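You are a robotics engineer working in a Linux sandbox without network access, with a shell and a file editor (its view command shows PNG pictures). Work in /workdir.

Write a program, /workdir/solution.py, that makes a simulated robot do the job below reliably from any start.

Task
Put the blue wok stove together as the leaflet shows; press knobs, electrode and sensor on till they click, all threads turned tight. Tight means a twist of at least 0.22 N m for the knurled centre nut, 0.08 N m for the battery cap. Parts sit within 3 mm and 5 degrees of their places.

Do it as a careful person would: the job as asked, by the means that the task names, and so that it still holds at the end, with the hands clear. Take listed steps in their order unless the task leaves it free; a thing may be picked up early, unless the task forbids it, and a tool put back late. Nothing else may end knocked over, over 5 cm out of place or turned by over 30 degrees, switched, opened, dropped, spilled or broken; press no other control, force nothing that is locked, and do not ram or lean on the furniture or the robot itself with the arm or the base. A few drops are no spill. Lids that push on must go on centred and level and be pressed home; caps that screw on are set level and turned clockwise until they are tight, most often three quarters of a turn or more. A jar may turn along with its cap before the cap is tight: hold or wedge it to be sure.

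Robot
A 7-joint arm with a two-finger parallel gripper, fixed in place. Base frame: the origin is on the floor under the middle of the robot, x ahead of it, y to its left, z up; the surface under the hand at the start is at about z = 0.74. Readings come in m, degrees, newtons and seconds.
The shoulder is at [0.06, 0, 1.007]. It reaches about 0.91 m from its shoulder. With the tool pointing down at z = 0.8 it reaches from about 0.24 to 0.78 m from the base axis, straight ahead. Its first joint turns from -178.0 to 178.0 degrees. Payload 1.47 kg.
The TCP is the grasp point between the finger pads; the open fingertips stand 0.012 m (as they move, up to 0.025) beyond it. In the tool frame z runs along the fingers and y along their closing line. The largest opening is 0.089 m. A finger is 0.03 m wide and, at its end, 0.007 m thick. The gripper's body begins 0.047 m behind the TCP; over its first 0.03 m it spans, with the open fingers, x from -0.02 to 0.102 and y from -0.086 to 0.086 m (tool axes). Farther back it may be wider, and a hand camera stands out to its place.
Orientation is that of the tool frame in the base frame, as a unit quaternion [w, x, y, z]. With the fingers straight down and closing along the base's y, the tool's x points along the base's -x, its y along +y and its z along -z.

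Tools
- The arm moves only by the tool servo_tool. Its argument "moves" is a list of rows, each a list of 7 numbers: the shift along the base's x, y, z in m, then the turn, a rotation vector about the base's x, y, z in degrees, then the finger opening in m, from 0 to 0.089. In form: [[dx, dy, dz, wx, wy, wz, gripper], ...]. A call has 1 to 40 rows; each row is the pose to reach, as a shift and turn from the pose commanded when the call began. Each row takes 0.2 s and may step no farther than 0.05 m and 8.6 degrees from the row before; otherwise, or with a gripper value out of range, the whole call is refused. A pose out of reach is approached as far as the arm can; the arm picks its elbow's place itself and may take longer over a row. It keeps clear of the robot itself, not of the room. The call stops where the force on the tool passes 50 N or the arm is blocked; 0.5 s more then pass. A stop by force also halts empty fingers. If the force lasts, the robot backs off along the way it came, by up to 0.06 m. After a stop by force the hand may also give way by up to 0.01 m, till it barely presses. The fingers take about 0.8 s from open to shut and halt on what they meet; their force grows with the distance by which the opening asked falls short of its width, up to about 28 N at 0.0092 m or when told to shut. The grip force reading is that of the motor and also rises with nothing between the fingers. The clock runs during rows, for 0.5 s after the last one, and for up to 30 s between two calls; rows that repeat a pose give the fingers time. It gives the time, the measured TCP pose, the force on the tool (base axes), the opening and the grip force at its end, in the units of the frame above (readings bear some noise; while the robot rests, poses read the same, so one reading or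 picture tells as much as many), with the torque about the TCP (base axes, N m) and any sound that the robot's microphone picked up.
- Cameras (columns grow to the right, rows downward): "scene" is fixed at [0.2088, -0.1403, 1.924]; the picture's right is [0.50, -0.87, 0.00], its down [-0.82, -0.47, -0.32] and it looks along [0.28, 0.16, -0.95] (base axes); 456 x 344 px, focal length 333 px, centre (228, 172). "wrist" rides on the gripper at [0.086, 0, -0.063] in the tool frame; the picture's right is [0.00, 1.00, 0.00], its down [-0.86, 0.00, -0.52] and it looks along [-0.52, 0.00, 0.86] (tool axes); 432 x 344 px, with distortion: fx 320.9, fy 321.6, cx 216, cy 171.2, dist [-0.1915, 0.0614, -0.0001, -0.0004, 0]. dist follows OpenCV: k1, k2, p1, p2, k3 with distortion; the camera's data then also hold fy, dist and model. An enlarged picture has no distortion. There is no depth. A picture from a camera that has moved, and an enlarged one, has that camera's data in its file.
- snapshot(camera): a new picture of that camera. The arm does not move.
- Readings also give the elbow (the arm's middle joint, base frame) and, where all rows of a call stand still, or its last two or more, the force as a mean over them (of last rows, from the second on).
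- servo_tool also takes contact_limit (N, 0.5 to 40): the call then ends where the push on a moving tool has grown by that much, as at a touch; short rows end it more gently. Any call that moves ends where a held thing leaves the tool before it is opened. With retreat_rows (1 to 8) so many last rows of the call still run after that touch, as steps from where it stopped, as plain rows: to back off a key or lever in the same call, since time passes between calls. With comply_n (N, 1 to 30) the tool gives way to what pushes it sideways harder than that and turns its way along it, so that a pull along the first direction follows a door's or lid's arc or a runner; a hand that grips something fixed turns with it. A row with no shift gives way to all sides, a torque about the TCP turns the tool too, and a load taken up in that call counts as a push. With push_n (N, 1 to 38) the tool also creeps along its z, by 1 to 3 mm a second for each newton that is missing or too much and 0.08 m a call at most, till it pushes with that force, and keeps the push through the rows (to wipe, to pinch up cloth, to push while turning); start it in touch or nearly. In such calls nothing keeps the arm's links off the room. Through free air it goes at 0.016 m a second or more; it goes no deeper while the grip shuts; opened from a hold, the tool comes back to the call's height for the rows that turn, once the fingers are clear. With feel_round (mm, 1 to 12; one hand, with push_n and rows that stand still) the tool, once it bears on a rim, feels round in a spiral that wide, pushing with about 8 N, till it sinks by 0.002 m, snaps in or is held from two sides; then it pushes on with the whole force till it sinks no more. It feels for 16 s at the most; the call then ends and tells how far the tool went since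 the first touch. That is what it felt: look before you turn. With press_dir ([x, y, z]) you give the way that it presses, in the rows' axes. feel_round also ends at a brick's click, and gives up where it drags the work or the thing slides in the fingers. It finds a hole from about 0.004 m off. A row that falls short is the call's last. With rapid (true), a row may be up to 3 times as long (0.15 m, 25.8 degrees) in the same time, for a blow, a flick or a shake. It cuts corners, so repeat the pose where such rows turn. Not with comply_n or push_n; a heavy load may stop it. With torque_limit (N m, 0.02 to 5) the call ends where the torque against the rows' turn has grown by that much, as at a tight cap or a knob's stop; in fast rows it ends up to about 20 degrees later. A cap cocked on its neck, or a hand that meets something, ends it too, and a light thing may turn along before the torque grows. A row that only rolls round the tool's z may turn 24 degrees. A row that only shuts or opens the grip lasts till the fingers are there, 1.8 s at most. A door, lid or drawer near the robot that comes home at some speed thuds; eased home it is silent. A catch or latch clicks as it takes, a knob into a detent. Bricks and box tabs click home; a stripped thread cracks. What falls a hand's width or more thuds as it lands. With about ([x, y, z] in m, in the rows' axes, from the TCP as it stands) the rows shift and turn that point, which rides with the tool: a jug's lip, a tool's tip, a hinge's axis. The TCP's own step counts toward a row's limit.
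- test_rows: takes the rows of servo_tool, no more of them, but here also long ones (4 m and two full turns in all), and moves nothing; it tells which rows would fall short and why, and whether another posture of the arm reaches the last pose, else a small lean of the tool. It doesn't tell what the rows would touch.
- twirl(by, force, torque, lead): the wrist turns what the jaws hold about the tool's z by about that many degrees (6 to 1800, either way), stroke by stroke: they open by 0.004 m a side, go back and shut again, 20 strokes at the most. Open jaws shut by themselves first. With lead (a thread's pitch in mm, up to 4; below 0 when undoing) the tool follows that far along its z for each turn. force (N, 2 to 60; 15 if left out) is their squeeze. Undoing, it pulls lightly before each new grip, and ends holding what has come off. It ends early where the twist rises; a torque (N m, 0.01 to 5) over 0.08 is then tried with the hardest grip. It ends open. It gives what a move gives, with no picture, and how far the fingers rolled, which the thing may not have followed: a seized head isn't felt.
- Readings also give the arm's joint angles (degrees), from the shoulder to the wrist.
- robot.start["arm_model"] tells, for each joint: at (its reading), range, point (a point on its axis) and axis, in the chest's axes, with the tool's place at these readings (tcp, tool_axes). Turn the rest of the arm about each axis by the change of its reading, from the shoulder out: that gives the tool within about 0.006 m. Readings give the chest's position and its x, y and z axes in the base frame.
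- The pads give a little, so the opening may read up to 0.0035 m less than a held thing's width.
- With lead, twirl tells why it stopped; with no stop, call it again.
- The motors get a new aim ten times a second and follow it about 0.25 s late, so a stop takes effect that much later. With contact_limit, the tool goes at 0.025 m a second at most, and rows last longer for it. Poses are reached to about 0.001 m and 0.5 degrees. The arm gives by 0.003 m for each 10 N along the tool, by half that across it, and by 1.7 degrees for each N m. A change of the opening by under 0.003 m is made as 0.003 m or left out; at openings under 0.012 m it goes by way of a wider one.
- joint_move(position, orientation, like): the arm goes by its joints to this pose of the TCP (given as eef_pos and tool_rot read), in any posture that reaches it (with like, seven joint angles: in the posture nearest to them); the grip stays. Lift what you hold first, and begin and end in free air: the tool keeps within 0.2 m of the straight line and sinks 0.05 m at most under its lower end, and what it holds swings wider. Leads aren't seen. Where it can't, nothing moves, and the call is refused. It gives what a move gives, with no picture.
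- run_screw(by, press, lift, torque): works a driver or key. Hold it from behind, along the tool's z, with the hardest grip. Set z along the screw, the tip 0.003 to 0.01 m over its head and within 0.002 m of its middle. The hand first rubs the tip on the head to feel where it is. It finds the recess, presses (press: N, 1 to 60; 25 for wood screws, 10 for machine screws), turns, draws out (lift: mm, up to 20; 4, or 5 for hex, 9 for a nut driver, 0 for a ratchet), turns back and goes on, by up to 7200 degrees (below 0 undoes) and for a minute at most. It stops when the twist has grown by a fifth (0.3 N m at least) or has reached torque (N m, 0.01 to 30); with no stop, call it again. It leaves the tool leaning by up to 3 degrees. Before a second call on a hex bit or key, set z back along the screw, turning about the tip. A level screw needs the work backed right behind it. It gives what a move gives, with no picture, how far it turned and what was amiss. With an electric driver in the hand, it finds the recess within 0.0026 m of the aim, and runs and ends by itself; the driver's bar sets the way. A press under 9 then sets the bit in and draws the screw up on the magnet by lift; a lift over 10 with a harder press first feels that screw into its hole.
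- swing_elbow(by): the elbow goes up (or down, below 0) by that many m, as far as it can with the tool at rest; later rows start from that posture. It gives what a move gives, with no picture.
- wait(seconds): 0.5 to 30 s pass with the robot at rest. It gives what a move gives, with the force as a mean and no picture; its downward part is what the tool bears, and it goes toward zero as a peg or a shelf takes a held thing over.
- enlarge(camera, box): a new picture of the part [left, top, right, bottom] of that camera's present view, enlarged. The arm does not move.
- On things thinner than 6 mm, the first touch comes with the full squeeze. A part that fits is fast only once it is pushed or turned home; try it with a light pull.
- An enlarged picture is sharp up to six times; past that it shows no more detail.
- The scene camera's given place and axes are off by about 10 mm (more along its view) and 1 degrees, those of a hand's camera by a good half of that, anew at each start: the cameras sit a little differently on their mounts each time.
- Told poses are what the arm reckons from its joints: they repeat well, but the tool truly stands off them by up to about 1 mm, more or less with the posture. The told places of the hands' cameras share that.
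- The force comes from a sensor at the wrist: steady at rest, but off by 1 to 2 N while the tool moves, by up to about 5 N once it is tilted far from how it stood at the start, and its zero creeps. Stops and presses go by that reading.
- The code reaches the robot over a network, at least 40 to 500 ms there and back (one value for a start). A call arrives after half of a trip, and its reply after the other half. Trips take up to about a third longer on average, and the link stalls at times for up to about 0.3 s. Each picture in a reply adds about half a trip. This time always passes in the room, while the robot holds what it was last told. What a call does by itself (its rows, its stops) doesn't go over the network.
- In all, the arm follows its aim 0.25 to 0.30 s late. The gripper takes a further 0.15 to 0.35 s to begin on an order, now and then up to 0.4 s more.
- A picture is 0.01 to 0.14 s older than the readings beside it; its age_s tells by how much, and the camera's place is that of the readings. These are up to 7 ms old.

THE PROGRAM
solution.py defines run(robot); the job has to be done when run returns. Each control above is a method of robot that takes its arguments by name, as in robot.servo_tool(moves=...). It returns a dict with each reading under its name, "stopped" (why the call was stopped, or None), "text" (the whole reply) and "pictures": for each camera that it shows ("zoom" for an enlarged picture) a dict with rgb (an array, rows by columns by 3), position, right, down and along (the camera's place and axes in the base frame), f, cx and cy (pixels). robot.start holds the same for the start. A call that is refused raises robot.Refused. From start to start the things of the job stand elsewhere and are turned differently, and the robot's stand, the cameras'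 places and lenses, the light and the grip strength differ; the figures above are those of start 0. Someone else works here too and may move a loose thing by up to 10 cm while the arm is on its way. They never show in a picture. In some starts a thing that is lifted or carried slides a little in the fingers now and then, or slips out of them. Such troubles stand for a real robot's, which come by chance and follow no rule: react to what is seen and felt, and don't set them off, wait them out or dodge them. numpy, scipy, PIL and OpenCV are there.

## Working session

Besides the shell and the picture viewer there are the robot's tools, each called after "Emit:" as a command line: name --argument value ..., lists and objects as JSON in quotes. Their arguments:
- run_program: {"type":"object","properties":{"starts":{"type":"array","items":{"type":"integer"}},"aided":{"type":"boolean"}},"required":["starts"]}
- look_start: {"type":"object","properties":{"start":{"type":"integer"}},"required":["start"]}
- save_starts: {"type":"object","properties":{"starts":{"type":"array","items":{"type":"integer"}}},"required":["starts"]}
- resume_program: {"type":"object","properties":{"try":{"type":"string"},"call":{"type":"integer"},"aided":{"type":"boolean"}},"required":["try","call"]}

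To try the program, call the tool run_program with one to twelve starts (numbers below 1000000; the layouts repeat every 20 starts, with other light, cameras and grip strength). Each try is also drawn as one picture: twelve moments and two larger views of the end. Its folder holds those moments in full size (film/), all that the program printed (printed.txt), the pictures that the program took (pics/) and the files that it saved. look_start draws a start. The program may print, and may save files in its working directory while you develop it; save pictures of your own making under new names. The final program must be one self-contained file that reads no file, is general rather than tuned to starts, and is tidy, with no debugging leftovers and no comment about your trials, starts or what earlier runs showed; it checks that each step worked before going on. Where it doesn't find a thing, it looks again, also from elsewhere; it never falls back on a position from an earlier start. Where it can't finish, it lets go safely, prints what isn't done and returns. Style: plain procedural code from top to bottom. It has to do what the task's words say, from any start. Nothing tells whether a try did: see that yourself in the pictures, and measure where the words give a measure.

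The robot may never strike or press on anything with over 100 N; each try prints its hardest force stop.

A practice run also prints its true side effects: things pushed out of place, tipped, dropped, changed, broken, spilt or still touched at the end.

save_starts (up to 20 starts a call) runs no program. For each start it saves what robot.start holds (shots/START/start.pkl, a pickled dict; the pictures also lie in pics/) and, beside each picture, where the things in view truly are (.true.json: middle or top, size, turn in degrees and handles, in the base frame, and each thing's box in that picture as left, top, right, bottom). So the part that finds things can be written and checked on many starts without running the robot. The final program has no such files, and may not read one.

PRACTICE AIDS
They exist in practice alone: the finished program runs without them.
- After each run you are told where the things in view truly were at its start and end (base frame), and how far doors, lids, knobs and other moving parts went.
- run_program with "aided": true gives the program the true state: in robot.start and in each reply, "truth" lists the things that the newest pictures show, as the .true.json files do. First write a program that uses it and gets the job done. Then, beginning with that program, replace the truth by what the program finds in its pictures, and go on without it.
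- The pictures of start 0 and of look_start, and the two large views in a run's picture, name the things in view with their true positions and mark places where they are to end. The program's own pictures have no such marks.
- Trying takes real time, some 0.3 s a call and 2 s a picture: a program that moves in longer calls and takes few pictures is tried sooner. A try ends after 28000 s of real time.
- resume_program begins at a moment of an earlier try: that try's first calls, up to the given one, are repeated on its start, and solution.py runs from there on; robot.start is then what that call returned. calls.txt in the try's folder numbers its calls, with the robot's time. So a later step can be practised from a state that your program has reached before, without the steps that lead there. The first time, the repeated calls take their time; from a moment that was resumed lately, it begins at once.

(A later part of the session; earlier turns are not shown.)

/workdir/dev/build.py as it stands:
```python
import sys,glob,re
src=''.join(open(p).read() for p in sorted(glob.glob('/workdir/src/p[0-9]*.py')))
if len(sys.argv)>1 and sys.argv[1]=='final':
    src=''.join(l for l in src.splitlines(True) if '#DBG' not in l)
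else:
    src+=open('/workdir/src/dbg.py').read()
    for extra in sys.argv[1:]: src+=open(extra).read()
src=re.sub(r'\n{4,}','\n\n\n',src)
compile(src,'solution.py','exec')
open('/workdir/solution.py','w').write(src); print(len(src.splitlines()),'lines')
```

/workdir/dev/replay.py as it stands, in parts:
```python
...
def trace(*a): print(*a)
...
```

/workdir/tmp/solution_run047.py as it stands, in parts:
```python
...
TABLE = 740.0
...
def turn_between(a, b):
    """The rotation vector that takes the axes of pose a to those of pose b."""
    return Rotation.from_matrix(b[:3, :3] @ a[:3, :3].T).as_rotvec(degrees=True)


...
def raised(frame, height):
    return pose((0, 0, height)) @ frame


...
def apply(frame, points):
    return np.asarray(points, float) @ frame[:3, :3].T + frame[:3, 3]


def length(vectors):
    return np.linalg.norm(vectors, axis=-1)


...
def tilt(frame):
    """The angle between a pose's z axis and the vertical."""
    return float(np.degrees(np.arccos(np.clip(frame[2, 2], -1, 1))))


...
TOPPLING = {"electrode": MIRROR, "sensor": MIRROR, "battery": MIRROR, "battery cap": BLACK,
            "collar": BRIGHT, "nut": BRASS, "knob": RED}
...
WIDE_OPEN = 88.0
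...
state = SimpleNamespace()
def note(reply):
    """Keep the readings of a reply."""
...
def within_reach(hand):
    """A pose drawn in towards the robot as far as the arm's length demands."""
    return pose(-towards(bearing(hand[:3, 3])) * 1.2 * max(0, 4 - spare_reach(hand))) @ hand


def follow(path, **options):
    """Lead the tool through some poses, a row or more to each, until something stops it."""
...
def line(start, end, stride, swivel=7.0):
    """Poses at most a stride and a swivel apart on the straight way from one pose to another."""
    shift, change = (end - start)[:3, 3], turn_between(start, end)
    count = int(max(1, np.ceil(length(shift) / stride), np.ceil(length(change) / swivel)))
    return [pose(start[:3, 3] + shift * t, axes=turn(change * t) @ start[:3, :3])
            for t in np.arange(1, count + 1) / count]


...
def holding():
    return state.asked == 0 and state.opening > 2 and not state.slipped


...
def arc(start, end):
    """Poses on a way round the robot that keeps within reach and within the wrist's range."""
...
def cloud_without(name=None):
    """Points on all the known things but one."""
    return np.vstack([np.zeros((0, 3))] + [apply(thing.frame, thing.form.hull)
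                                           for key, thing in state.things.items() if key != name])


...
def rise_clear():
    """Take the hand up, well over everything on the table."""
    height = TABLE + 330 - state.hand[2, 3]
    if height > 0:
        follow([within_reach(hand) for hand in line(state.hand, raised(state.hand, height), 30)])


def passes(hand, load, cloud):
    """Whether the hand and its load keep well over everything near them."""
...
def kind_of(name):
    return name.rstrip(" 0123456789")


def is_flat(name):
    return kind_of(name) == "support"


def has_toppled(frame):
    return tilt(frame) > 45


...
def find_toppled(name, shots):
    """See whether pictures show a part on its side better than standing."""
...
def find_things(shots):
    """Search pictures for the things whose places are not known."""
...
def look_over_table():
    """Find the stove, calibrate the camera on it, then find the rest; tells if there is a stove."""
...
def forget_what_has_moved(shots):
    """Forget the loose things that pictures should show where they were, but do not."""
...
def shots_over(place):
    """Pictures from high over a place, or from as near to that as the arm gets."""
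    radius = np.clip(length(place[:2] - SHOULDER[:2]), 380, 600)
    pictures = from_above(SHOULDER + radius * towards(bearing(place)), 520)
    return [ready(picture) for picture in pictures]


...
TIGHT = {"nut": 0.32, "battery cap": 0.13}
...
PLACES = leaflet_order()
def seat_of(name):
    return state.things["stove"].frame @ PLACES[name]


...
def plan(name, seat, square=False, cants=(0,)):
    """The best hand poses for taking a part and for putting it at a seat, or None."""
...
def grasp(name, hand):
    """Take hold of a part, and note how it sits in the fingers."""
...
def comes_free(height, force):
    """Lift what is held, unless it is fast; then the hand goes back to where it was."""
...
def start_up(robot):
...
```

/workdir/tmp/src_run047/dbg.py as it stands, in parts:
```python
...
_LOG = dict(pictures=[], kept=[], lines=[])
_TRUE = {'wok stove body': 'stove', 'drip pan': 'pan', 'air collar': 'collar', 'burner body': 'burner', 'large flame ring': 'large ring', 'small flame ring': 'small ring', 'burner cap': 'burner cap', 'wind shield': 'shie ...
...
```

View /workdir/tmp/o2.png

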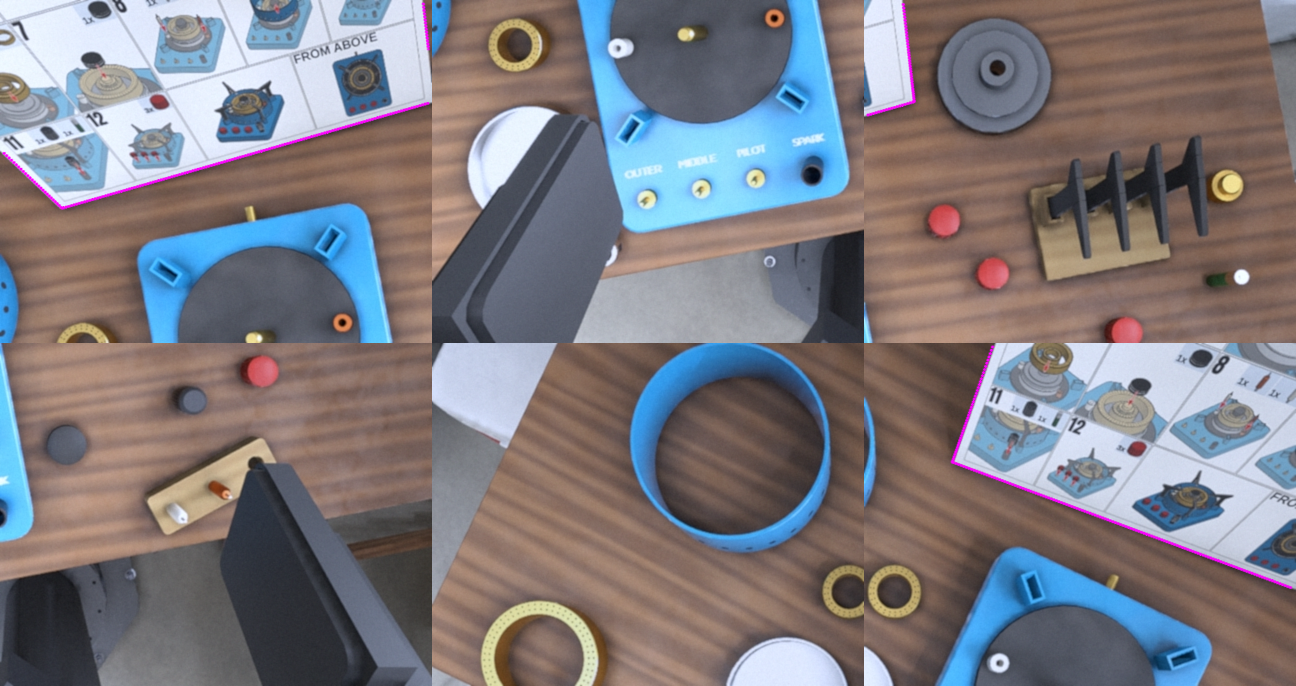

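```bash
cd /workdir && sed -n 90,100p runs/047_start191/calls.txt; sed -n 386,400p runs/047_start192/calls.txt; cat > solution.py <<'E'
def run(robot):
    print(robot.start["text"])
    print(robot.start.get("truth"))
E
```

```text
90 134.4 s servo_tool
91 135.9 s servo_tool
92 137.9 s servo_tool
93 138.0 s enlarge
94 140.2 s servo_tool
95 142.9 s servo_tool
96 145.1 s servo_tool
97 146.7 s servo_tool
98 147.9 s joint_move
99 148.0 s enlarge
100 148.2 s enlarge
386 782.9 s servo_tool
387 783.1 s enlarge
388 788.3 s servo_tool
389 788.5 s enlarge
390 790.1 s servo_tool
391 791.3 s servo_tool
392 792.4 s servo_tool
393 795.0 s servo_tool
394 796.5 s servo_tool
395 798.9 s servo_tool
396 800.7 s servo_tool
397 802.5 s servo_tool
398 804.7 s joint_move
399 804.9 s enlarge
400 805.2 s enlarge
```

Emit:
resume_program --try "047_start191" --call 96

```text
start 191: the program ran to its end; ended at 145 s after 0 calls; force stops 0; side effects: none; picture: runs/048_start191/film.png
truly, at the start (base frame, m): wok stove body middle [0.434, -0.321, 0.792], turned -135.0 degrees; drip pan middle [0.527, -0.113, 0.749], turned -140.0 degrees; air collar middle [0.413, -0.082, 0.749], turned 131.0 degrees; burner body middle [0.399, -0.714, 0.754], turned -40.0 degrees; large flame ring middle [0.654, 0.116, 0.753], turned 38.0 degrees; small flame ring middle [0.613, -0.213, 0.75], turned -140.0 degrees; burner cap middle [0.256, -0.381, 0.748], turned -104.0 degrees; wind shield middle [0.787, -0.15, 0.77], turned -132.0 degrees; pan support middle [0.258, -0.612, 0.803], turned -45.0 degrees; pan support middle [0.232, -0.638, 0.803], turned -45.0 degrees; pan support middle [0.207, -0.663, 0.803], turned -45.0 degrees; pan support middle [0.181, -0.689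, 0.803], turned -45.0 degrees; spark electrode middle [0.127, -0.389, 0.776], turned -117.0 degrees; battery cap middle [0.176, -0.495, 0.757], turned 81.0 degrees; valve knob middle [0.356, -0.554, 0.751], turned -140.0 degrees; valve knob middle [0.282, -0.536, 0.751], turned 107.0 degrees
truly, at the end (base frame, m): wok stove body middle [0.434, -0.321, 0.792], turned -135.0 degrees; drip pan middle [0.452, -0.34, 0.795], turned -155.0 degrees; air collar middle [0.453, -0.339, 0.798], turned 96.0 degrees; burner body middle [0.474, -0.602, 0.754], turned 64.0 degrees; large flame ring middle [0.654, 0.116, 0.753], turned 38.0 degrees; small flame ring middle [0.613, -0.213, 0.75], turned -140.0 degrees; burner cap middle [0.256, -0.381, 0.748], turned -104.0 degrees; wind shield middle [0.787, -0.15, 0.77], turned -132.0 degrees; pan support middle [0.258, -0.612, 0.803], turned -45.0 degrees; pan support middle [0.207, -0.663, 0.803], turned -45.0 degrees; pan support middle [0.181, -0.689, 0.803], turned -45.0 degrees; knurled centre nut middle [0.127, -0.756, 0.75], turned 39.0 degrees; battery cap middle [0.176, -0.495, 0.757], turned 81.0 degrees; valve knob middle [0.356, -0.554, 0.751], turned -140.0 degrees; valve knob middle [0.282, -0.536, 0.751], turned 107.0 degrees; valve knob middle [0.129, -0.564, 0.751], turned -162.0 degrees
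clock: 145.1
eef_pos: [0.4562, -0.4775, 1.002]
tool_rot: [0.074, 0.892, -0.416, 0.161]
ft_force: [0.8, 0.3, -0.3]
wrist_torque: [-0.05, 0.1, -0.07]
width: 0.0
grasp_force: 20.4
joint angles: [-49.4, 13.5, -1.1, 101.2, 0.8, 44.9, -0.9]
elbow: [0.137, -0.0911, 1.28]
joints allow a turn about the tool's z of: [180.0, -180.0]
chest position: [-0.0001, 0.0001, 1.007]
chest axes: [[1.0, 0.0001, 0.0], [-0.0001, 1.0, 0.0], [0.0, 0.0, 1.0]]
heard: thud
stopped in row 7: the held thing left the tool; the commanded pose is now the measured one
None
```

```bash
cd /workdir && cp tmp/solution_run047.py solution.py && ls runs | sed 's/_start.*//' | sort | uniq -c | awk '{printf "%s:%s ",$2,$1}'; echo; for f in runs/*/replies.txt; do grep -H -B2 "left the tool" $f | cut -c1-210 | sed 's/runs\///; s/\/replies.txt//' ; done | head -150
```

```text
002:1 003:1 004:1 005:1 006:1 007:1 008:1 009:1 010:10 011:10 012:1 013:4 014:8 015:1 016:1 017:1 018:12 019:1 020:4 021:12 022:1 023:4 024:4 025:4 026:4 027:4 028:12 029:12 030:12 031:12 032:8 033:6 034:8 035:5 036:12 037:1 038:4 039:6 040:12 041:1 042:1 043:4 044:6 045:5 046:12 047:12 048:1 
026_start40-127.3 take_hold<grasp<transfer [ 402.  -185.9   29.7] -208 [-0.3, 0.4, 0.5] [0.01, 0.02, -0.01] 28.5 
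026_start40-128.9 set_opening<take_hold<grasp<transfer [ 402.  -185.9   29.7] -208 [-0.3, 0.4, 0.5] [0.01, 0.02, -0.02] 14.1 
026_start40:131.3 comes_free<transfer<stand_up [ 401.5 -186.3   63.9] -208 [-0.3, 0.5, -0.2] [-0.04, -0.06, -0.03] 0.0 stopped in row 7: the held thing left the tool; the commanded pose is now 
027_start44-213.3 take_hold<grasp<fit_part [ 265.5 -463.5   41. ] -245 [0.0, -0.6, -0.6] [0.08, -0.01, 0.01] 49.5 
027_start44-215.5 set_opening<take_hold<grasp<fit_part [ 265.3 -463.4   41. ] -245 [-1.1, 0.2, -0.1] [-0.05, -0.18, 0.01] 33.2 
027_start44:217.8 comes_free<fit_part<<genexpr> [ 265.3 -463.7   68.2] -245 [-0.4, -0.6, -0.4] [0.08, -0.05, -0.01] 0.0 stopped in row 6: the held thing left the tool; the commanded pose is now
028_start60-601.5 take_hold<grasp<fit_part [690.1 299.5  57.9] -180 [-0.1, 0.5, -0.1] [-0.07, -0.03, -0.02] 18.7 
028_start60-603.0 set_opening<take_hold<grasp<fit_part [689.8 299.7  57.7] -180 [0.3, 0.4, 0.0] [-0.05, -0.05, -0.11] 3.9 
028_start60:605.8 comes_free<fit_part<<genexpr> [690.  299.3  93.4] -180 [-0.2, 0.2, -0.3] [-0.04, -0.04, -0.02] 0.0 stopped in row 7: the held thing left the tool; the commanded pose is now th
028_start63-526.4 take_hold<grasp<fit_part [356.8 446.6  30.6] -125 [0.3, -0.4, -0.2] [0.05, 0.04, -0.01] 30.8 
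028_start63-528.2 set_opening<take_hold<grasp<fit_part [356.6 447.   31.1] -125 [-0.2, -1.4, 0.9] [0.03, 0.08, -0.05] 16.0 
028_start63:531.0 comes_free<fit_part<<genexpr> [357.1 446.3  62.2] -125 [0.1, -0.9, -0.3] [0.12, 0.01, -0.01] 0.0 stopped in row 7: the held thing left the tool; the commanded pose is now the 
--
028_start63-554.4 set_opening<take_hold<grasp<fit_part [358.1 447.5  31.3] -125 [-0.7, -0.6, 0.6] [-0.23, 0.05, -0.07] 15.6 
028_start63-557.6 comes_free<fit_part<<genexpr> [358.1 448.   66.1] -125 [-0.1, -0.8, -4.2] [0.22, 0.14, -0.01] 16.0 
028_start63:559.3 travel<carry<put_on_stove<fit_part [357.8 447.3 135.4] -125 [0.5, -0.6, -0.4] [0.08, 0.07, -0.01] 0.0 stopped in row 4: the held thing left the tool; the commanded pose is now
028_start64-684.8 take_hold<grasp<fit_part [ 200.8 -594.1  108. ] -227 [0.1, -0.2, -0.2] [0.04, 0.0, 0.0] 20.0 
028_start64-686.2 set_opening<take_hold<grasp<fit_part [ 200.6 -594.3  108. ] -227 [-0.3, -0.6, -0.3] [-0.05, 0.09, -0.01] 6.0 
028_start64:688.7 comes_free<fit_part<<genexpr> [ 200.6 -594.2  142.9] -227 [0.2, -0.2, -0.4] [0.03, 0.02, 0.0] 0.0 stopped in row 7: the held thing left the tool; the commanded pose is now the
028_start68-157.2 take_hold<grasp<fit_part [  22.8 -670.4   26.7] 85 [-0.1, 0.1, 0.0] [0.0, -0.01, 0.0] 48.0 
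028_start68-159.1 set_opening<take_hold<grasp<fit_part [  22.6 -670.5   27.1] 85 [-0.5, -0.1, 0.3] [0.02, -0.01, 0.0] 31.2 
028_start68:160.8 comes_free<fit_part<<genexpr> [  22.5 -671.3   56.5] 85 [0.2, -0.1, 0.3] [0.02, 0.03, -0.01] 0.0 stopped in row 6: the held thing left the tool; the commanded pose is now the 
028_start71-557.8 set_opening<take_hold<grasp<fit_part [ 614.5 -214.3   29.8] -200 [-0.2, -0.7, 0.0] [0.04, -0.02, 0.02] 55.9 
028_start71-560.3 comes_free<fit_part<<genexpr> [ 614.3 -214.3   64.2] -200 [-0.1, -0.4, -1.4] [0.03, -0.02, 0.01] 55.9 
028_start71:562.0 travel<carry<put_on_stove<fit_part [ 614.6 -214.4  146.1] -200 [0.1, -0.2, 0.0] [0.0, 0.03, 0.01] 1.2 stopped in row 5: the held thing left the tool; the commanded pose is now
031_start119-510.5 set_opening<take_hold<grasp<fit_part [562.5 -91.8  26.5] -190 [-0.3, 0.4, -0.2] [-0.04, -0.08, 0.0] 42.0 
031_start119-512.8 comes_free<fit_part<<genexpr> [561.3 -91.4  61.1] -190 [-0.3, 0.2, -0.6] [-0.04, -0.06, -0.01] 42.0 
031_start119:514.4 travel<carry<put_on_stove<fit_part [561.6 -91.1 157. ] -190 [-0.3, 0.3, 0.1] [-0.04, -0.04, -0.01] 27.6 stopped in row 5: the held thing left the tool; the commanded pose is 
033_start10-211.3 comes_free<transfer<stand_up [672.2 505.4  63.5] -142 [0.0, 0.1, -1.3] [0.0, 0.0, -0.04] 20.1 
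033_start10-214.2 travel<carry<set_down<transfer [672.4 506.5 221.6] -142 [0.2, 0.1, -1.1] [0.0, 0.03, -0.01] 20.1 
033_start10:216.8 travel<carry<set_down<transfer [657.5 344.2 221.6] -183 [0.2, 0.4, 0.2] [-0.03, 0.04, -0.02] 0.0 stopped in row 10: the held thing left the tool; the commanded pose is now the
034_start2-406.0 set_opening<take_hold<grasp<transfer [ 709.9 -234.5   30.3] -198 [0.7, -0.3, 0.1] [-0.02, -0.01, 0.0] 20.0 
034_start2-408.2 comes_free<transfer<stand_up [ 709.2 -234.2   66. ] -198 [0.8, 0.1, -1.3] [-0.02, 0.08, -0.04] 20.0 
034_start2:410.0 travel<carry<set_down<transfer [ 709.3 -234.   142.3] -198 [0.6, -0.2, 0.3] [0.03, 0.08, 0.01] 0.0 stopped in row 4: the held thing left the tool; the commanded pose is now the
034_start7-201.4 comes_free<transfer<stand_up [544.7 390.8  65.1] -142 [-2.0, 2.0, -2.1] [-0.17, -0.26, -0.31] 19.8 
034_start7-205.0 travel<carry<set_down<transfer [544.7 390.3 308.5] -142 [-2.0, 1.7, -1.9] [-0.15, -0.27, -0.29] 19.8 
034_start7:206.4 travel<carry<set_down<transfer [596.  309.4 308.4] -134 [-1.4, 1.3, -0.5] [-0.14, -0.21, -0.17] 0.0 stopped in row 4: the held thing left the tool; the commanded pose is now th
--
034_start7-264.5 take_hold<grasp<transfer [542.3 391.1  30.5] -143 [-1.9, 1.7, -0.6] [-0.15, -0.26, -0.26] 34.6 
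034_start7-265.7 set_opening<take_hold<grasp<transfer [542.5 389.9  30.3] -143 [-1.7, 1.9, -0.7] [-0.12, -0.3, -0.29] 19.8 
034_start7:267.3 comes_free<transfer<stand_up [542.4 390.5  56.2] -143 [-1.9, 2.0, -0.8] [-0.15, -0.27, -0.29] 0.0 stopped in row 6: the held thing left the tool; the commanded pose is now the 
038_start152-289.4 move_exactly<lower<put_on_stove<fit_part [534.5  27.9 153.3] -179 [-0.3, -0.6, -4.1] [0.08, -0.04, -0.01] 33.1 
038_start152-290.6 move_exactly<lower<put_on_stove<fit_part [534.6  28.  152.8] -179 [-0.4, -0.6, -4.0] [0.07, -0.05, 0.0] 33.1 
038_start152:292.6 lower<put_on_stove<fit_part [535.2  26.9 139.5] -179 [-0.5, -0.9, 0.2] [0.14, -0.07, 0.0] 22.8 stopped in row 8: the held thing left the tool; the commanded pose is now the m
--
038_start152-1055.9 take_hold<grasp<transfer [402.2 283.6  27.4] -144 [-0.2, -2.5, 0.7] [0.21, -0.04, 0.27] 70.3 
038_start152-1058.0 set_opening<take_hold<grasp<transfer [403.  282.6  26.2] -144 [0.5, -2.9, -0.5] [0.25, 0.03, 0.32] 54.0 
038_start152:1060.3 comes_free<transfer<stand_up [403.  283.4  58.2] -144 [0.8, -3.0, -0.5] [0.27, 0.04, 0.34] 35.5 stopped in row 7: the held thing left the tool; the commanded pose is now the
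039_start152-297.3 take_hold<grasp<fit_part [ 558.1 -181.9   41.8] -200 [-0.2, -0.6, 0.2] [0.08, -0.03, -0.01] 49.2 
039_start152-299.2 set_opening<take_hold<grasp<fit_part [ 558.  -181.7   41.7] -200 [-1.2, 0.0, 1.2] [-0.07, 0.07, -0.04] 33.1 
039_start152:301.4 comes_free<fit_part<<genexpr> [ 558.2 -182.1   66.9] -200 [-0.3, -0.6, 0.0] [0.09, -0.04, -0.01] 0.0 stopped in row 6: the held thing left the tool; the commanded pose is now
039_start6-412.2 take_hold<grasp<run [ 223.5 -222.2   31. ] 70 [0.3, 0.1, 0.1] [-0.02, 0.05, 0.03] 47.7 
039_start6-413.6 set_opening<take_hold<grasp<run [ 223.5 -221.8   31.1] 70 [0.3, -0.3, 0.1] [-0.01, 0.05, 0.03] 31.5 
039_start6:416.8 comes_free<run<<module> [ 223.1 -221.8   65.8] 70 [0.3, 0.1, 0.1] [-0.02, 0.05, 0.03] 0.0 stopped in row 7: the held thing left the tool; the commanded pose is now the measured
--
039_start6-442.2 take_hold<grasp<fit_part [ 228.1 -227.9   27.4] -160 [-0.2, -0.1, 0.3] [0.01, -0.03, 0.0] 48.1 
039_start6-444.5 set_opening<take_hold<grasp<fit_part [ 228.1 -227.8   27.6] -160 [-0.1, -0.2, 0.5] [0.01, -0.05, 0.0] 33.3 
039_start6:446.8 comes_free<fit_part<<genexpr> [ 228.3 -228.    55.1] -160 [-0.3, 0.1, 0.1] [-0.01, -0.04, 0.0] 0.0 stopped in row 6: the held thing left the tool; the commanded pose is now the
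041_start172-147.1 set_opening<take_hold<grasp<fit_part [ 557.1 -182.2   41.6] -200 [-0.5, 0.4, 1.1] [-0.01, 0.0, -0.09] 33.2 
041_start172-149.4 comes_free<fit_part<<genexpr> [ 557.4 -180.8   76.3] -200 [0.2, -0.1, -4.3] [0.0, 0.02, 0.0] 33.2 
041_start172:150.8 travel<carry<put_on_stove<fit_part [ 557.1 -181.3  136.5] -200 [0.1, 0.0, 0.0] [0.0, 0.02, 0.0] 0.0 stopped in row 4: the held thing left the tool; the commanded pose is now 
--
041_start172-166.1 take_hold<grasp<fit_part [ 559.3 -181.9   41.3] -200 [0.2, -0.2, 0.1] [0.02, 0.03, 0.01] 49.7 
041_start172-168.1 set_opening<take_hold<grasp<fit_part [ 559.2 -182.4   41.6] -200 [0.9, -0.2, -0.1] [-0.08, 0.18, 0.04] 33.2 
041_start172:170.0 comes_free<fit_part<<genexpr> [ 559.2 -181.7   70.2] -200 [0.1, -0.1, -0.1] [0.03, 0.02, 0.01] 19.7 stopped in row 6: the held thing left the tool; the commanded pose is now 
045_start7-341.6 take_hold<grasp<skewed [ 596.  -450.6  116.1] -162 [-0.2, 0.5, 0.3] [-0.08, -0.03, 0.0] 19.8 
045_start7-342.9 set_opening<take_hold<grasp<skewed [ 596.1 -450.8  116.1] -162 [0.1, 0.1, 0.1] [-0.12, -0.01, 0.0] 6.1 
045_start7:344.8 comes_free<skewed<fit_part [ 595.9 -451.   149.4] -162 [-0.2, 0.3, -0.2] [-0.06, -0.03, -0.01] 0.0 stopped in row 7: the held thing left the tool; the commanded pose is now the
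046_start181-172.2 take_hold<grasp<fit_part [ 561.4 -238.2   41.5] -205 [-0.1, -0.3, 0.0] [0.04, 0.0, 0.0] 48.6 
046_start181-174.5 set_opening<take_hold<grasp<fit_part [ 561.2 -238.2   41.5] -205 [0.6, -0.2, 0.0] [-0.05, 0.05, 0.04] 35.7 
046_start181:177.4 comes_free<fit_part<<genexpr> [ 561.2 -238.1   76.1] -205 [-0.3, -0.3, 0.0] [0.05, -0.03, 0.0] 25.2 stopped in row 7: the held thing left the tool; the commanded pose is now 
--
046_start181-556.3 set_opening<take_hold<grasp<fit_part [373.  436.5  30.5] -125 [-0.3, -1.2, 1.6] [-0.15, 0.1, -0.07] 16.1 
046_start181-559.2 comes_free<fit_part<<genexpr> [372.2 436.6  66.6] -125 [0.0, -0.2, -3.7] [0.14, 0.15, -0.01] 16.1 
046_start181:561.1 travel<carry<put_on_stove<fit_part [372.8 437.1 154.7] -125 [0.1, -0.4, 0.2] [0.05, 0.02, 0.0] 0.0 stopped in row 5: the held thing left the tool; the commanded pose is now t
```

```bash
cd /workdir && cat > tmp/x_drops.py <<'E'

rng = np.random.default_rng()
def true_near(name, place):
    c = [t for t in state.seen_truth if _TRUE.get(t['name']) == kind_of(name)]
    others = [apply(t.frame, t.form.middle) for k, t in state.things.items() if k != name and kind_of(k) == kind_of(name)]
    c = [t for t in c if all(length(np.array(t['centre']) * 1000 - o) > 6 for o in others)]
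    return min(c, key=lambda t: length(np.array(t['centre']) * 1000 - place), default=None)
_tp = take_picture
def take_picture(box):
    p = _tp(box); state.seen_truth = getattr(state, 'seen_truth', []) + (state.truth or []); return p
def drop_along(path, at):
    rows = [[*((aim - state.hand)[:3, 3] / 1000), *turn_between(state.hand, aim), 0.0 if i < at else min(88, state.opening + 6) / 1000] for i, aim in enumerate(path)]
    state.asked = min(88, state.opening + 6)
    note(state.robot.servo_tool(moves=np.array(rows).tolist()))
def drop_one(name, put):
    mode = rng.choice([1, 2, 3], p=[0.35, 0.45, 0.2])
    if mode == 1:
        at = int(rng.integers(1, 6)); drop_along(line(state.hand, raised(state.hand, 45), 5) + [raised(state.hand, 45)] * 3, at)
    else:
        comes_free(35, 15)
        if not holding(): return 'real'
        top = raised(state.hand, max(TABLE + 150 - apply(state.hand @ state.in_hand, [0, 0, 0])[2], 60))
        if mode == 2:
            at = int(rng.integers(0, 4)); way = [within_reach(h) for h in line(state.hand, top, 20)]; drop_along(way + way[-1:] * 3, at)
        else:
            follow([within_reach(h) for h in line(state.hand, top, 20)])
            way = arc(state.hand, raised(put, top[2, 3] - put[2, 3]))
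            if not all(passes(h, apply(state.in_hand, state.things[name].form.hull), cloud_without(name)) for h in way[:5]): way = [state.hand] * 2
            at = 0 if len(way) < 6 else int(rng.integers(0, 2)); way = way[:5]; drop_along(way + way[-1:] * 3, at)
    return f'{mode}/{at}'
def _run(robot):
    start_up(robot); look_over_table()
    for name in rng.permutation([n for n in PLACES if n in state.things]):
        name = str(name)
        if name not in state.things or has_toppled(state.things[name].frame): continue
        hands = plan(name, seat_of(name), square=name in TIGHT)
        if not hands or not grasp(name, hands[0]): trace('SKIP', name); continue
        before = apply(state.taken_from, state.things[name].form.middle)
        how = drop_one(name, hands[1])
        state.things[name].frame = state.hand @ state.in_hand
        state.last_seen = state.things.pop(name).frame[:3, 3]
        robot.wait(seconds=1); state.asked = WIDE_OPEN; rise_clear()
        state.seen_truth = []; n0 = len(_LOG['pictures'])
        shots = shots_over(state.last_seen)
        t = true_near(name, before)
        forget_what_has_moved(shots); find_things(shots)
        if kind_of(name) in TOPPLING or (is_flat(name) and name not in state.things): find_toppled(name, shots)
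        th = state.things.get(name)
        trace('DROP', name, '|', how, '| pics', n0, '| true', t and (np.round(np.array(t['centre']) * 1000 - before).tolist(), t['tilt'], [round(z * 1000 - TABLE) for z in t['foot_top_z']]), '| found', th and (round(tilt(th.frame)), t and round(float(length(apply(th.frame, th.form.middle) - np.array(t['centre']) * 1000)))))
E
python3 dev/build.py tmp/x_drops.py
```

```text
2204 lines
```

Emit:
run_program --starts '[0,1,2,3,4,5,6,7]' --aided true

```text
start 0: the program ran to its end; ended at 734 s after 383 calls; force stops 0; side effects: none; picture: runs/049_start0/film.png
truly, at the start (base frame, m): wok stove body middle [0.534, 0.03, 0.792], turned -90.0 degrees; drip pan middle [0.425, 0.277, 0.749], turned -9.0 degrees; air collar middle [0.546, 0.216, 0.749], turned -117.0 degrees; burner body middle [0.652, -0.185, 0.754], turned -91.0 degrees; large flame ring middle [0.417, 0.441, 0.753], turned 102.0 degrees; small flame ring middle [0.668, 0.218, 0.75], turned -83.0 degrees; burner cap middle [0.45, -0.138, 0.748], turned 16.0 degrees; wind shield middle [0.689, 0.395, 0.77], turned 23.0 degrees; igniter battery middle [0.553, -0.138, 0.765], turned -33.0 degrees; pan support middle [0.644, -0.34, 0.803], turned -15.0 degrees; pan support middle [0.635, -0.375, 0.803], turned -15.0 degrees; pan support middle [0.625, -0.409, 0.803], turned -15.0 degrees; pan support middle [0.616, -0.444, 0.803], turned -15.0 degrees; knurled centre nut middle [0.543, -0.247, 0.75], turned -177.0 degrees; battery cap middle [0.523, -0.339, 0.757], turned 107.0 degrees; valve knob middle [0.346, -0.223, 0.751], turned 158.0 degrees
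truly, at the end (base frame, m): wok stove body middle [0.534, 0.03, 0.792], turned -90.0 degrees; drip pan middle [0.348, 0.321, 0.749], turned -7.0 degrees; air collar middle [0.546, 0.215, 0.749], turned -124.0 degrees; burner body middle [0.652, -0.183, 0.754], turned -94.0 degrees; large flame ring middle [0.477, 0.392, 0.753], turned 106.0 degrees; small flame ring middle [0.669, 0.181, 0.75], turned -92.0 degrees; burner cap middle [0.404, -0.161, 0.748], turned 18.0 degrees; wind shield middle [0.682, 0.354, 0.77], turned 22.0 degrees; igniter battery middle [0.592, -0.145, 0.747], turned -47.0 degrees; pan support middle [0.682, -0.278, 0.75], turned -27.0 degrees; pan support middle [0.631, -0.373, 0.802], turned -15.0 degrees; pan support middle [0.587, -0.346, 0.767], turned -13.0 degrees; pan support middle [0.616, -0.443, 0.803], turned -15.0 degrees; knurled centre nut middle [0.543, -0.246, 0.75], turned -178.0 degrees; spark electrode middle [0.443, -0.26, 0.778], turned -122.0 degrees; flame sensor middle [0.453, -0.318, 0.776], turned -86.0 degrees

start 1: the program ran to its end; ended at 751 s after 394 calls; force stops 0; side effects: ws nut on the floor; ws shield was dropped, not set down; ws support was dropped, not set down; ws nut was dropped, not set down; ws support was dropped, not set down; ws outer was dropped, not set down; picture: runs/049_start1/film.png
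truly, at the start (base frame, m): wok stove body middle [0.502, -0.011, 0.792], turned -89.0 degrees; drip pan middle [0.414, 0.239, 0.749], turned -100.0 degrees; air collar middle [0.583, 0.144, 0.749], turned -2.0 degrees; burner body middle [0.563, -0.237, 0.754], turned -75.0 degrees; large flame ring middle [0.416, 0.408, 0.753], turned -91.0 degrees; small flame ring middle [0.71, 0.167, 0.75], turned -104.0 degrees; burner cap middle [0.567, -0.475, 0.748], turned -67.0 degrees; wind shield middle [0.617, 0.33, 0.77], turned -90.0 degrees; igniter battery middle [0.586, -0.39, 0.765], turned 166.0 degrees; pan support middle [0.759, -0.366, 0.803], turned -28.0 degrees; pan support middle [0.742, -0.398, 0.803], turned -28.0 degrees; pan support middle [0.725, -0.43, 0.803], turned -28.0 degrees; pan support middle [0.708, -0.462, 0.803], turned -28.0 degrees; knurled centre nut middle [0.355, -0.34, 0.75], turned -165.0 degrees; spark electrode middle [0.419, -0.323, 0.776], turned -77.0 degrees; battery cap middle [0.538, -0.345, 0.757], turned -7.0 degrees
truly, at the end (base frame, m): wok stove body middle [0.502, -0.011, 0.792], turned -89.0 degrees; drip pan middle [0.413, 0.229, 0.749], turned -103.0 degrees; air collar middle [0.583, 0.144, 0.749], turned -3.0 degrees; burner body middle [0.563, -0.237, 0.754], turned -76.0 degrees; large flame ring middle [0.481, 0.259, 0.766], turned -92.0 degrees; small flame ring middle [0.709, 0.165, 0.75], turned -105.0 degrees; burner cap middle [0.566, -0.475, 0.748], turned -69.0 degrees; wind shield middle [0.64, 0.31, 0.77], turned -89.0 degrees; igniter battery middle [0.62, -0.359, 0.747], turned -14.0 degrees; pan support middle [0.709, -0.256, 0.761], turned -37.0 degrees; pan support middle [0.724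, -0.359, 0.767], turned -33.0 degrees; pan support middle [0.725, -0.429, 0.803], turned -28.0 degrees; pan support middle [0.707, -0.46, 0.803], turned -28.0 degrees; knurled centre nut middle [-0.302, -0.9, 0.01], turned -150.0 degrees; spark electrode middle [0.419, -0.323, 0.776], turned -76.0 degrees; flame sensor middle [0.43, -0.371, 0.776], turned -66.0 degrees

start 2: the program ran to its end; ended at 583 s after 383 calls; force stops 0; side effects: none; picture: runs/049_start2/film.png
truly, at the start (base frame, m): wok stove body middle [0.45, -0.35, 0.792], turned -139.0 degrees; drip pan middle [0.512, -0.09, 0.749], turned -141.0 degrees; air collar middle [0.649, -0.3, 0.749], turned 51.0 degrees; burner body middle [0.347, -0.573, 0.754], turned -136.0 degrees; large flame ring middle [0.688, 0.072, 0.753], turned 36.0 degrees; small flame ring middle [0.593, -0.227, 0.75], turned -141.0 degrees; burner cap middle [0.128, -0.535, 0.748], turned 72.0 degrees; wind shield middle [0.757, -0.146, 0.77], turned 54.0 degrees; pan support middle [0.319, -0.68, 0.803], turned -45.0 degrees; pan support middle [0.294, -0.705, 0.803], turned -45.0 degrees; pan support middle [0.268, -0.731, 0.803], turned -45.0 degrees; pan support middle [0.242, -0.756, 0.803], turned -45.0 degrees; knurled centre nut middle [0.034, -0.578, 0.75], turned 23.0 degrees; battery cap middle [0.154, -0.665, 0.757], turned -58.0 degrees; valve knob middle [0.066, -0.438, 0.751], turned -68.0 degrees; valve knob middle [0.361, -0.103, 0.751], turned 167.0 degrees
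truly, at the end (base frame, m): wok stove body middle [0.45, -0.35, 0.792], turned -139.0 degrees; drip pan middle [0.514, -0.061, 0.749], turned -140.0 degrees; air collar middle [0.65, -0.299, 0.749], turned 59.0 degrees; burner body middle [0.416, -0.622, 0.754], turned -132.0 degrees; large flame ring middle [0.688, 0.073, 0.753], turned 36.0 degrees; small flame ring middle [0.637, -0.238, 0.75], turned 36.0 degrees; burner cap middle [0.127, -0.534, 0.748], turned 68.0 degrees; wind shield middle [0.755, -0.151, 0.77], turned 54.0 degrees; igniter battery middle [0.142, -0.614, 0.747], turned -44.0 degrees; pan support middle [0.316, -0.677, 0.802], turned -45.0 degrees; pan support middle [0.293, -0.7, 0.802], turned -45.0 degrees; pan support middle [0.268, -0.725, 0.802], turned -45.0 degrees; pan support middle [0.203, -0.69, 0.753], turned -102.0 degrees; knurled centre nut middle [0.034, -0.577, 0.75], turned 25.0 degrees; spark electrode middle [0.229, -0.388, 0.788], turned -125.0 degrees; flame sensor middle [0.285, -0.442, 0.747], turned -101.0 degrees

start 3: the program ran to its end; ended at 617 s after 342 calls; force stops 0; side effects: ws shield was dropped, not set down; ws nut was dropped, not set down; ws middle was dropped, not set down; ws cap was dropped, not set down; picture: runs/049_start3/film.png
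truly, at the start (base frame, m): wok stove body middle [0.524, 0.022, 0.792], turned -91.0 degrees; drip pan middle [0.426, 0.228, 0.749], turned -90.0 degrees; air collar middle [0.536, 0.182, 0.749], turned -29.0 degrees; burner body middle [0.602, -0.19, 0.754], turned -79.0 degrees; large flame ring middle [0.399, 0.415, 0.753], turned 73.0 degrees; small flame ring middle [0.745, 0.196, 0.75], turned -65.0 degrees; burner cap middle [0.793, -0.224, 0.748], turned 2.0 degrees; wind shield middle [0.635, 0.384, 0.77], turned 161.0 degrees; igniter battery middle [0.743, -0.274, 0.765], turned -174.0 degrees; pan support middle [0.618, -0.294, 0.803], turned -2.0 degrees; pan support middle [0.617, -0.33, 0.803], turned -2.0 degrees; pan support middle [0.616, -0.366, 0.803], turned -2.0 degrees; pan support middle [0.614, -0.402, 0.803], turned -2.0 degrees; knurled centre nut middle [0.367, -0.155, 0.75], turned 8.0 degrees; battery cap middle [0.554, -0.524, 0.757], turned 15.0 degrees; valve knob middle [0.376, -0.215, 0.751], turned -8.0 degrees
truly, at the end (base frame, m): wok stove body middle [0.524, 0.022, 0.792], turned -91.0 degrees; drip pan middle [0.421, 0.233, 0.749], turned -90.0 degrees; air collar middle [0.611, 0.179, 0.749], turned -40.0 degrees; burner body middle [0.601, -0.19, 0.754], turned -82.0 degrees; large flame ring middle [0.498, 0.273, 0.765], turned 113.0 degrees; small flame ring middle [0.716, 0.164, 0.75], turned -56.0 degrees; burner cap middle [0.777, -0.212, 0.761], turned -7.0 degrees; wind shield middle [0.658, 0.318, 0.77], turned 156.0 degrees; igniter battery middle [0.742, -0.274, 0.765], turned -170.0 degrees; pan support middle [0.615, -0.299, 0.803], turned -2.0 degrees; pan support middle [0.598, -0.347, 0.766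], turned 33.0 degrees; pan support middle [0.612, -0.372, 0.803], turned -2.0 degrees; pan support middle [0.614, -0.407, 0.803], turned -2.0 degrees; knurled centre nut middle [0.383, -0.171, 0.75], turned 22.0 degrees; spark electrode middle [0.521, -0.233, 0.747], turned -44.0 degrees; flame sensor middle [0.476, -0.198, 0.746], turned -77.0 degrees

start 4: the program ran to its end; ended at 586 s after 380 calls; force stops 0; side effects: none; picture: runs/049_start4/film.png
truly, at the start (base frame, m): wok stove body middle [0.401, -0.296, 0.792], turned -133.0 degrees; drip pan middle [0.466, -0.056, 0.749], turned 129.0 degrees; air collar middle [0.563, -0.211, 0.749], turned 122.0 degrees; burner body middle [0.266, -0.464, 0.754], turned 138.0 degrees; large flame ring middle [0.655, 0.13, 0.753], turned -60.0 degrees; small flame ring middle [0.643, -0.094, 0.75], turned 38.0 degrees; burner cap middle [0.36, -0.541, 0.748], turned 32.0 degrees; wind shield middle [0.835, -0.169, 0.77], turned -48.0 degrees; igniter battery middle [0.331, -0.689, 0.765], turned 9.0 degrees; pan support middle [0.219, -0.564, 0.803], turned -47.0 degrees; pan support middle [0.193, -0.589, 0.803], turned -47.0 degrees; pan support middle [0.166, -0.613, 0.803], turned -47.0 degrees; pan support middle [0.14, -0.638, 0.803], turned -47.0 degrees; knurled centre nut middle [0.084, -0.552, 0.75], turned 108.0 degrees; battery cap middle [0.227, -0.36, 0.757], turned 9.0 degrees; valve knob middle [0.327, -0.075, 0.751], turned 39.0 degrees
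truly, at the end (base frame, m): wok stove body middle [0.401, -0.296, 0.792], turned -133.0 degrees; drip pan middle [0.465, -0.056, 0.749], turned 128.0 degrees; air collar middle [0.563, -0.212, 0.749], turned 136.0 degrees; burner body middle [0.266, -0.463, 0.754], turned 138.0 degrees; large flame ring middle [0.655, 0.13, 0.753], turned -59.0 degrees; small flame ring middle [0.642, -0.093, 0.75], turned 36.0 degrees; burner cap middle [0.36, -0.542, 0.748], turned 34.0 degrees; wind shield middle [0.833, -0.171, 0.77], turned -47.0 degrees; igniter battery middle [0.331, -0.688, 0.765], turned 9.0 degrees; pan support middle [0.222, -0.561, 0.804], turned -46.0 degrees; pan support middle [0.193, -0.587, 0.803], turned -47.0 degrees; pan support middle [0.154, -0.622, 0.814], turned -47.0 degrees; pan support middle [0.138, -0.64, 0.804], turned -46.0 degrees; spark electrode middle [0.136, -0.307, 0.776], turned 179.0 degrees; flame sensor middle [0.109, -0.348, 0.776], turned -131.0 degrees; battery cap middle [0.229, -0.36, 0.757], turned 9.0 degrees

start 5: the program ran to its end; ended at 723 s after 372 calls; force stops 0; side effects: none; picture: runs/049_start5/film.png
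truly, at the start (base frame, m): wok stove body middle [0.484, 0.03, 0.792], turned -90.0 degrees; drip pan middle [0.363, 0.255, 0.749], turned -87.0 degrees; air collar middle [0.492, 0.243, 0.749], turned 53.0 degrees; burner body middle [0.564, -0.192, 0.754], turned -166.0 degrees; large flame ring middle [0.352, 0.486, 0.753], turned 96.0 degrees; small flame ring middle [0.558, 0.259, 0.75], turned 92.0 degrees; burner cap middle [0.44, -0.153, 0.748], turned -173.0 degrees; wind shield middle [0.601, 0.478, 0.77], turned 120.0 degrees; igniter battery middle [0.773, -0.303, 0.765], turned 152.0 degrees; pan support middle [0.546, -0.355, 0.803], turned -8.0 degrees; pan support middle [0.541, -0.391, 0.803], turned -8.0 degrees; pan support middle [0.536, -0.426, 0.803], turned -8.0 degrees; pan support middle [0.531, -0.462, 0.803], turned -8.0 degrees; knurled centre nut middle [0.407, -0.422, 0.75], turned 28.0 degrees; spark electrode middle [0.4, -0.265, 0.776], turned -90.0 degrees; flame sensor middle [0.4, -0.315, 0.776], turned -90.0 degrees
truly, at the end (base frame, m): wok stove body middle [0.484, 0.03, 0.792], turned -90.0 degrees; drip pan middle [0.333, 0.291, 0.749], turned -86.0 degrees; air collar middle [0.492, 0.243, 0.749], turned 49.0 degrees; burner body middle [0.563, -0.193, 0.754], turned -170.0 degrees; large flame ring middle [0.354, 0.486, 0.753], turned 94.0 degrees; small flame ring middle [0.557, 0.204, 0.75], turned 91.0 degrees; burner cap middle [0.439, -0.153, 0.748], turned -172.0 degrees; wind shield middle [0.599, 0.477, 0.77], turned 120.0 degrees; igniter battery middle [0.773, -0.303, 0.765], turned 151.0 degrees; pan support middle [0.546, -0.355, 0.803], turned -8.0 degrees; pan support middle [0.542, -0.39, 0.803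], turned -8.0 degrees; pan support middle [0.536, -0.425, 0.803], turned -8.0 degrees; pan support middle [0.531, -0.462, 0.803], turned -4.0 degrees; knurled centre nut middle [0.418, -0.406, 0.756], turned -39.0 degrees; spark electrode middle [0.46, -0.205, 0.747], turned -56.0 degrees; flame sensor middle [0.4, -0.315, 0.776], turned -96.0 degrees

start 6: the program ran to its end; ended at 654 s after 353 calls; force stops 0; side effects: none; picture: runs/049_start6/film.png
truly, at the start (base frame, m): wok stove body middle [0.465, -0.284, 0.792], turned -141.0 degrees; drip pan middle [0.521, 0.002, 0.749], turned -132.0 degrees; air collar middle [0.61, -0.078, 0.749], turned -127.0 degrees; burner body middle [0.317, -0.482, 0.754], turned -145.0 degrees; large flame ring middle [0.681, 0.116, 0.753], turned -153.0 degrees; small flame ring middle [0.633, -0.174, 0.75], turned -101.0 degrees; burner cap middle [0.284, -0.154, 0.748], turned -130.0 degrees; wind shield middle [0.819, -0.096, 0.77], turned -114.0 degrees; igniter battery middle [0.285, -0.342, 0.765], turned 122.0 degrees; pan support middle [0.284, -0.612, 0.803], turned -60.0 degrees; pan support middle [0.253, -0.63, 0.803], turned -60.0 degrees; pan support middle [0.222, -0.648, 0.803], turned -60.0 degrees; pan support middle [0.191, -0.666, 0.803], turned -60.0 degrees; knurled centre nut middle [0.227, -0.21, 0.75], turned -130.0 degrees; battery cap middle [0.017, -0.406, 0.757], turned -175.0 degrees; valve knob middle [0.186, -0.529, 0.751], turned 107.0 degrees
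truly, at the end (base frame, m): wok stove body middle [0.465, -0.284, 0.792], turned -141.0 degrees; drip pan middle [0.525, -0.013, 0.749], turned -135.0 degrees; air collar middle [0.61, -0.078, 0.749], turned -128.0 degrees; burner body middle [0.316, -0.482, 0.754], turned -144.0 degrees; large flame ring middle [0.703, 0.054, 0.753], turned -154.0 degrees; small flame ring middle [0.612, -0.213, 0.75], turned -99.0 degrees; burner cap middle [0.284, -0.152, 0.748], turned -133.0 degrees; wind shield middle [0.82, -0.098, 0.77], turned -116.0 degrees; pan support middle [0.285, -0.611, 0.803], turned -59.0 degrees; pan support middle [0.255, -0.627, 0.803], turned -60.0 degrees; pan support middle [0.223, -0.646, 0.803], turned -59.0 degrees; pan support middle [0.206, -0.649, 0.803], turned -65.0 degrees; knurled centre nut middle [0.229, -0.21, 0.75], turned -131.0 degrees; battery cap middle [0.05, -0.404, 0.757], turned -158.0 degrees; valve knob middle [0.188, -0.529, 0.751], turned 109.0 degrees; valve knob middle [0.185, -0.258, 0.751], turned -138.0 degrees

start 7: the program ran to its end; ended at 570 s after 377 calls; force stops 0; side effects: none; picture: runs/049_start7/film.png
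truly, at the start (base frame, m): wok stove body middle [0.455, 0.032, 0.792], turned -89.0 degrees; drip pan middle [0.344, 0.257, 0.749], turned -102.0 degrees; air collar middle [0.52, 0.2, 0.749], turned 27.0 degrees; burner body middle [0.552, -0.195, 0.754], turned -78.0 degrees; large flame ring middle [0.357, 0.502, 0.753], turned -164.0 degrees; small flame ring middle [0.664, 0.215, 0.75], turned 6.0 degrees; wind shield middle [0.557, 0.417, 0.77], turned -96.0 degrees; igniter battery middle [0.712, -0.352, 0.765], turned -124.0 degrees; pan support middle [0.555, -0.35, 0.803], turned 18.0 degrees; pan support middle [0.566, -0.384, 0.803], turned 18.0 degrees; pan support middle [0.577, -0.418, 0.803], turned 18.0 degrees; pan support middle [0.589, -0.453, 0.803], turned 18.0 degrees; spark electrode middle [0.421, -0.219, 0.776], turned -94.0 degrees; flame sensor middle [0.417, -0.269, 0.776], turned -94.0 degrees; valve knob middle [0.355, -0.141, 0.751], turned 37.0 degrees; valve knob middle [0.43, -0.156, 0.751], turned -70.0 degrees
truly, at the end (base frame, m): wok stove body middle [0.455, 0.032, 0.792], turned -89.0 degrees; drip pan middle [0.338, 0.266, 0.749], turned -103.0 degrees; air collar middle [0.55, 0.228, 0.749], turned 41.0 degrees; burner body middle [0.553, -0.193, 0.754], turned -82.0 degrees; large flame ring middle [0.465, 0.424, 0.79], turned -167.0 degrees; small flame ring middle [0.664, 0.215, 0.75], turned 5.0 degrees; wind shield middle [0.581, 0.394, 0.77], turned -91.0 degrees; igniter battery middle [0.683, -0.344, 0.747], turned -105.0 degrees; pan support middle [0.553, -0.346, 0.804], turned 19.0 degrees; pan support middle [0.544, -0.378, 0.766], turned -20.0 degrees; pan support middle [0.578, -0.417, 0.803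], turned 19.0 degrees; pan support middle [0.567, -0.445, 0.765], turned -23.0 degrees; knurled centre nut middle [0.375, -0.426, 0.75], turned 125.0 degrees; spark electrode middle [0.42, -0.219, 0.776], turned -86.0 degrees; flame sensor middle [0.417, -0.269, 0.776], turned -95.0 degrees; battery cap middle [0.322, -0.37, 0.757], turned 79.0 degrees
```

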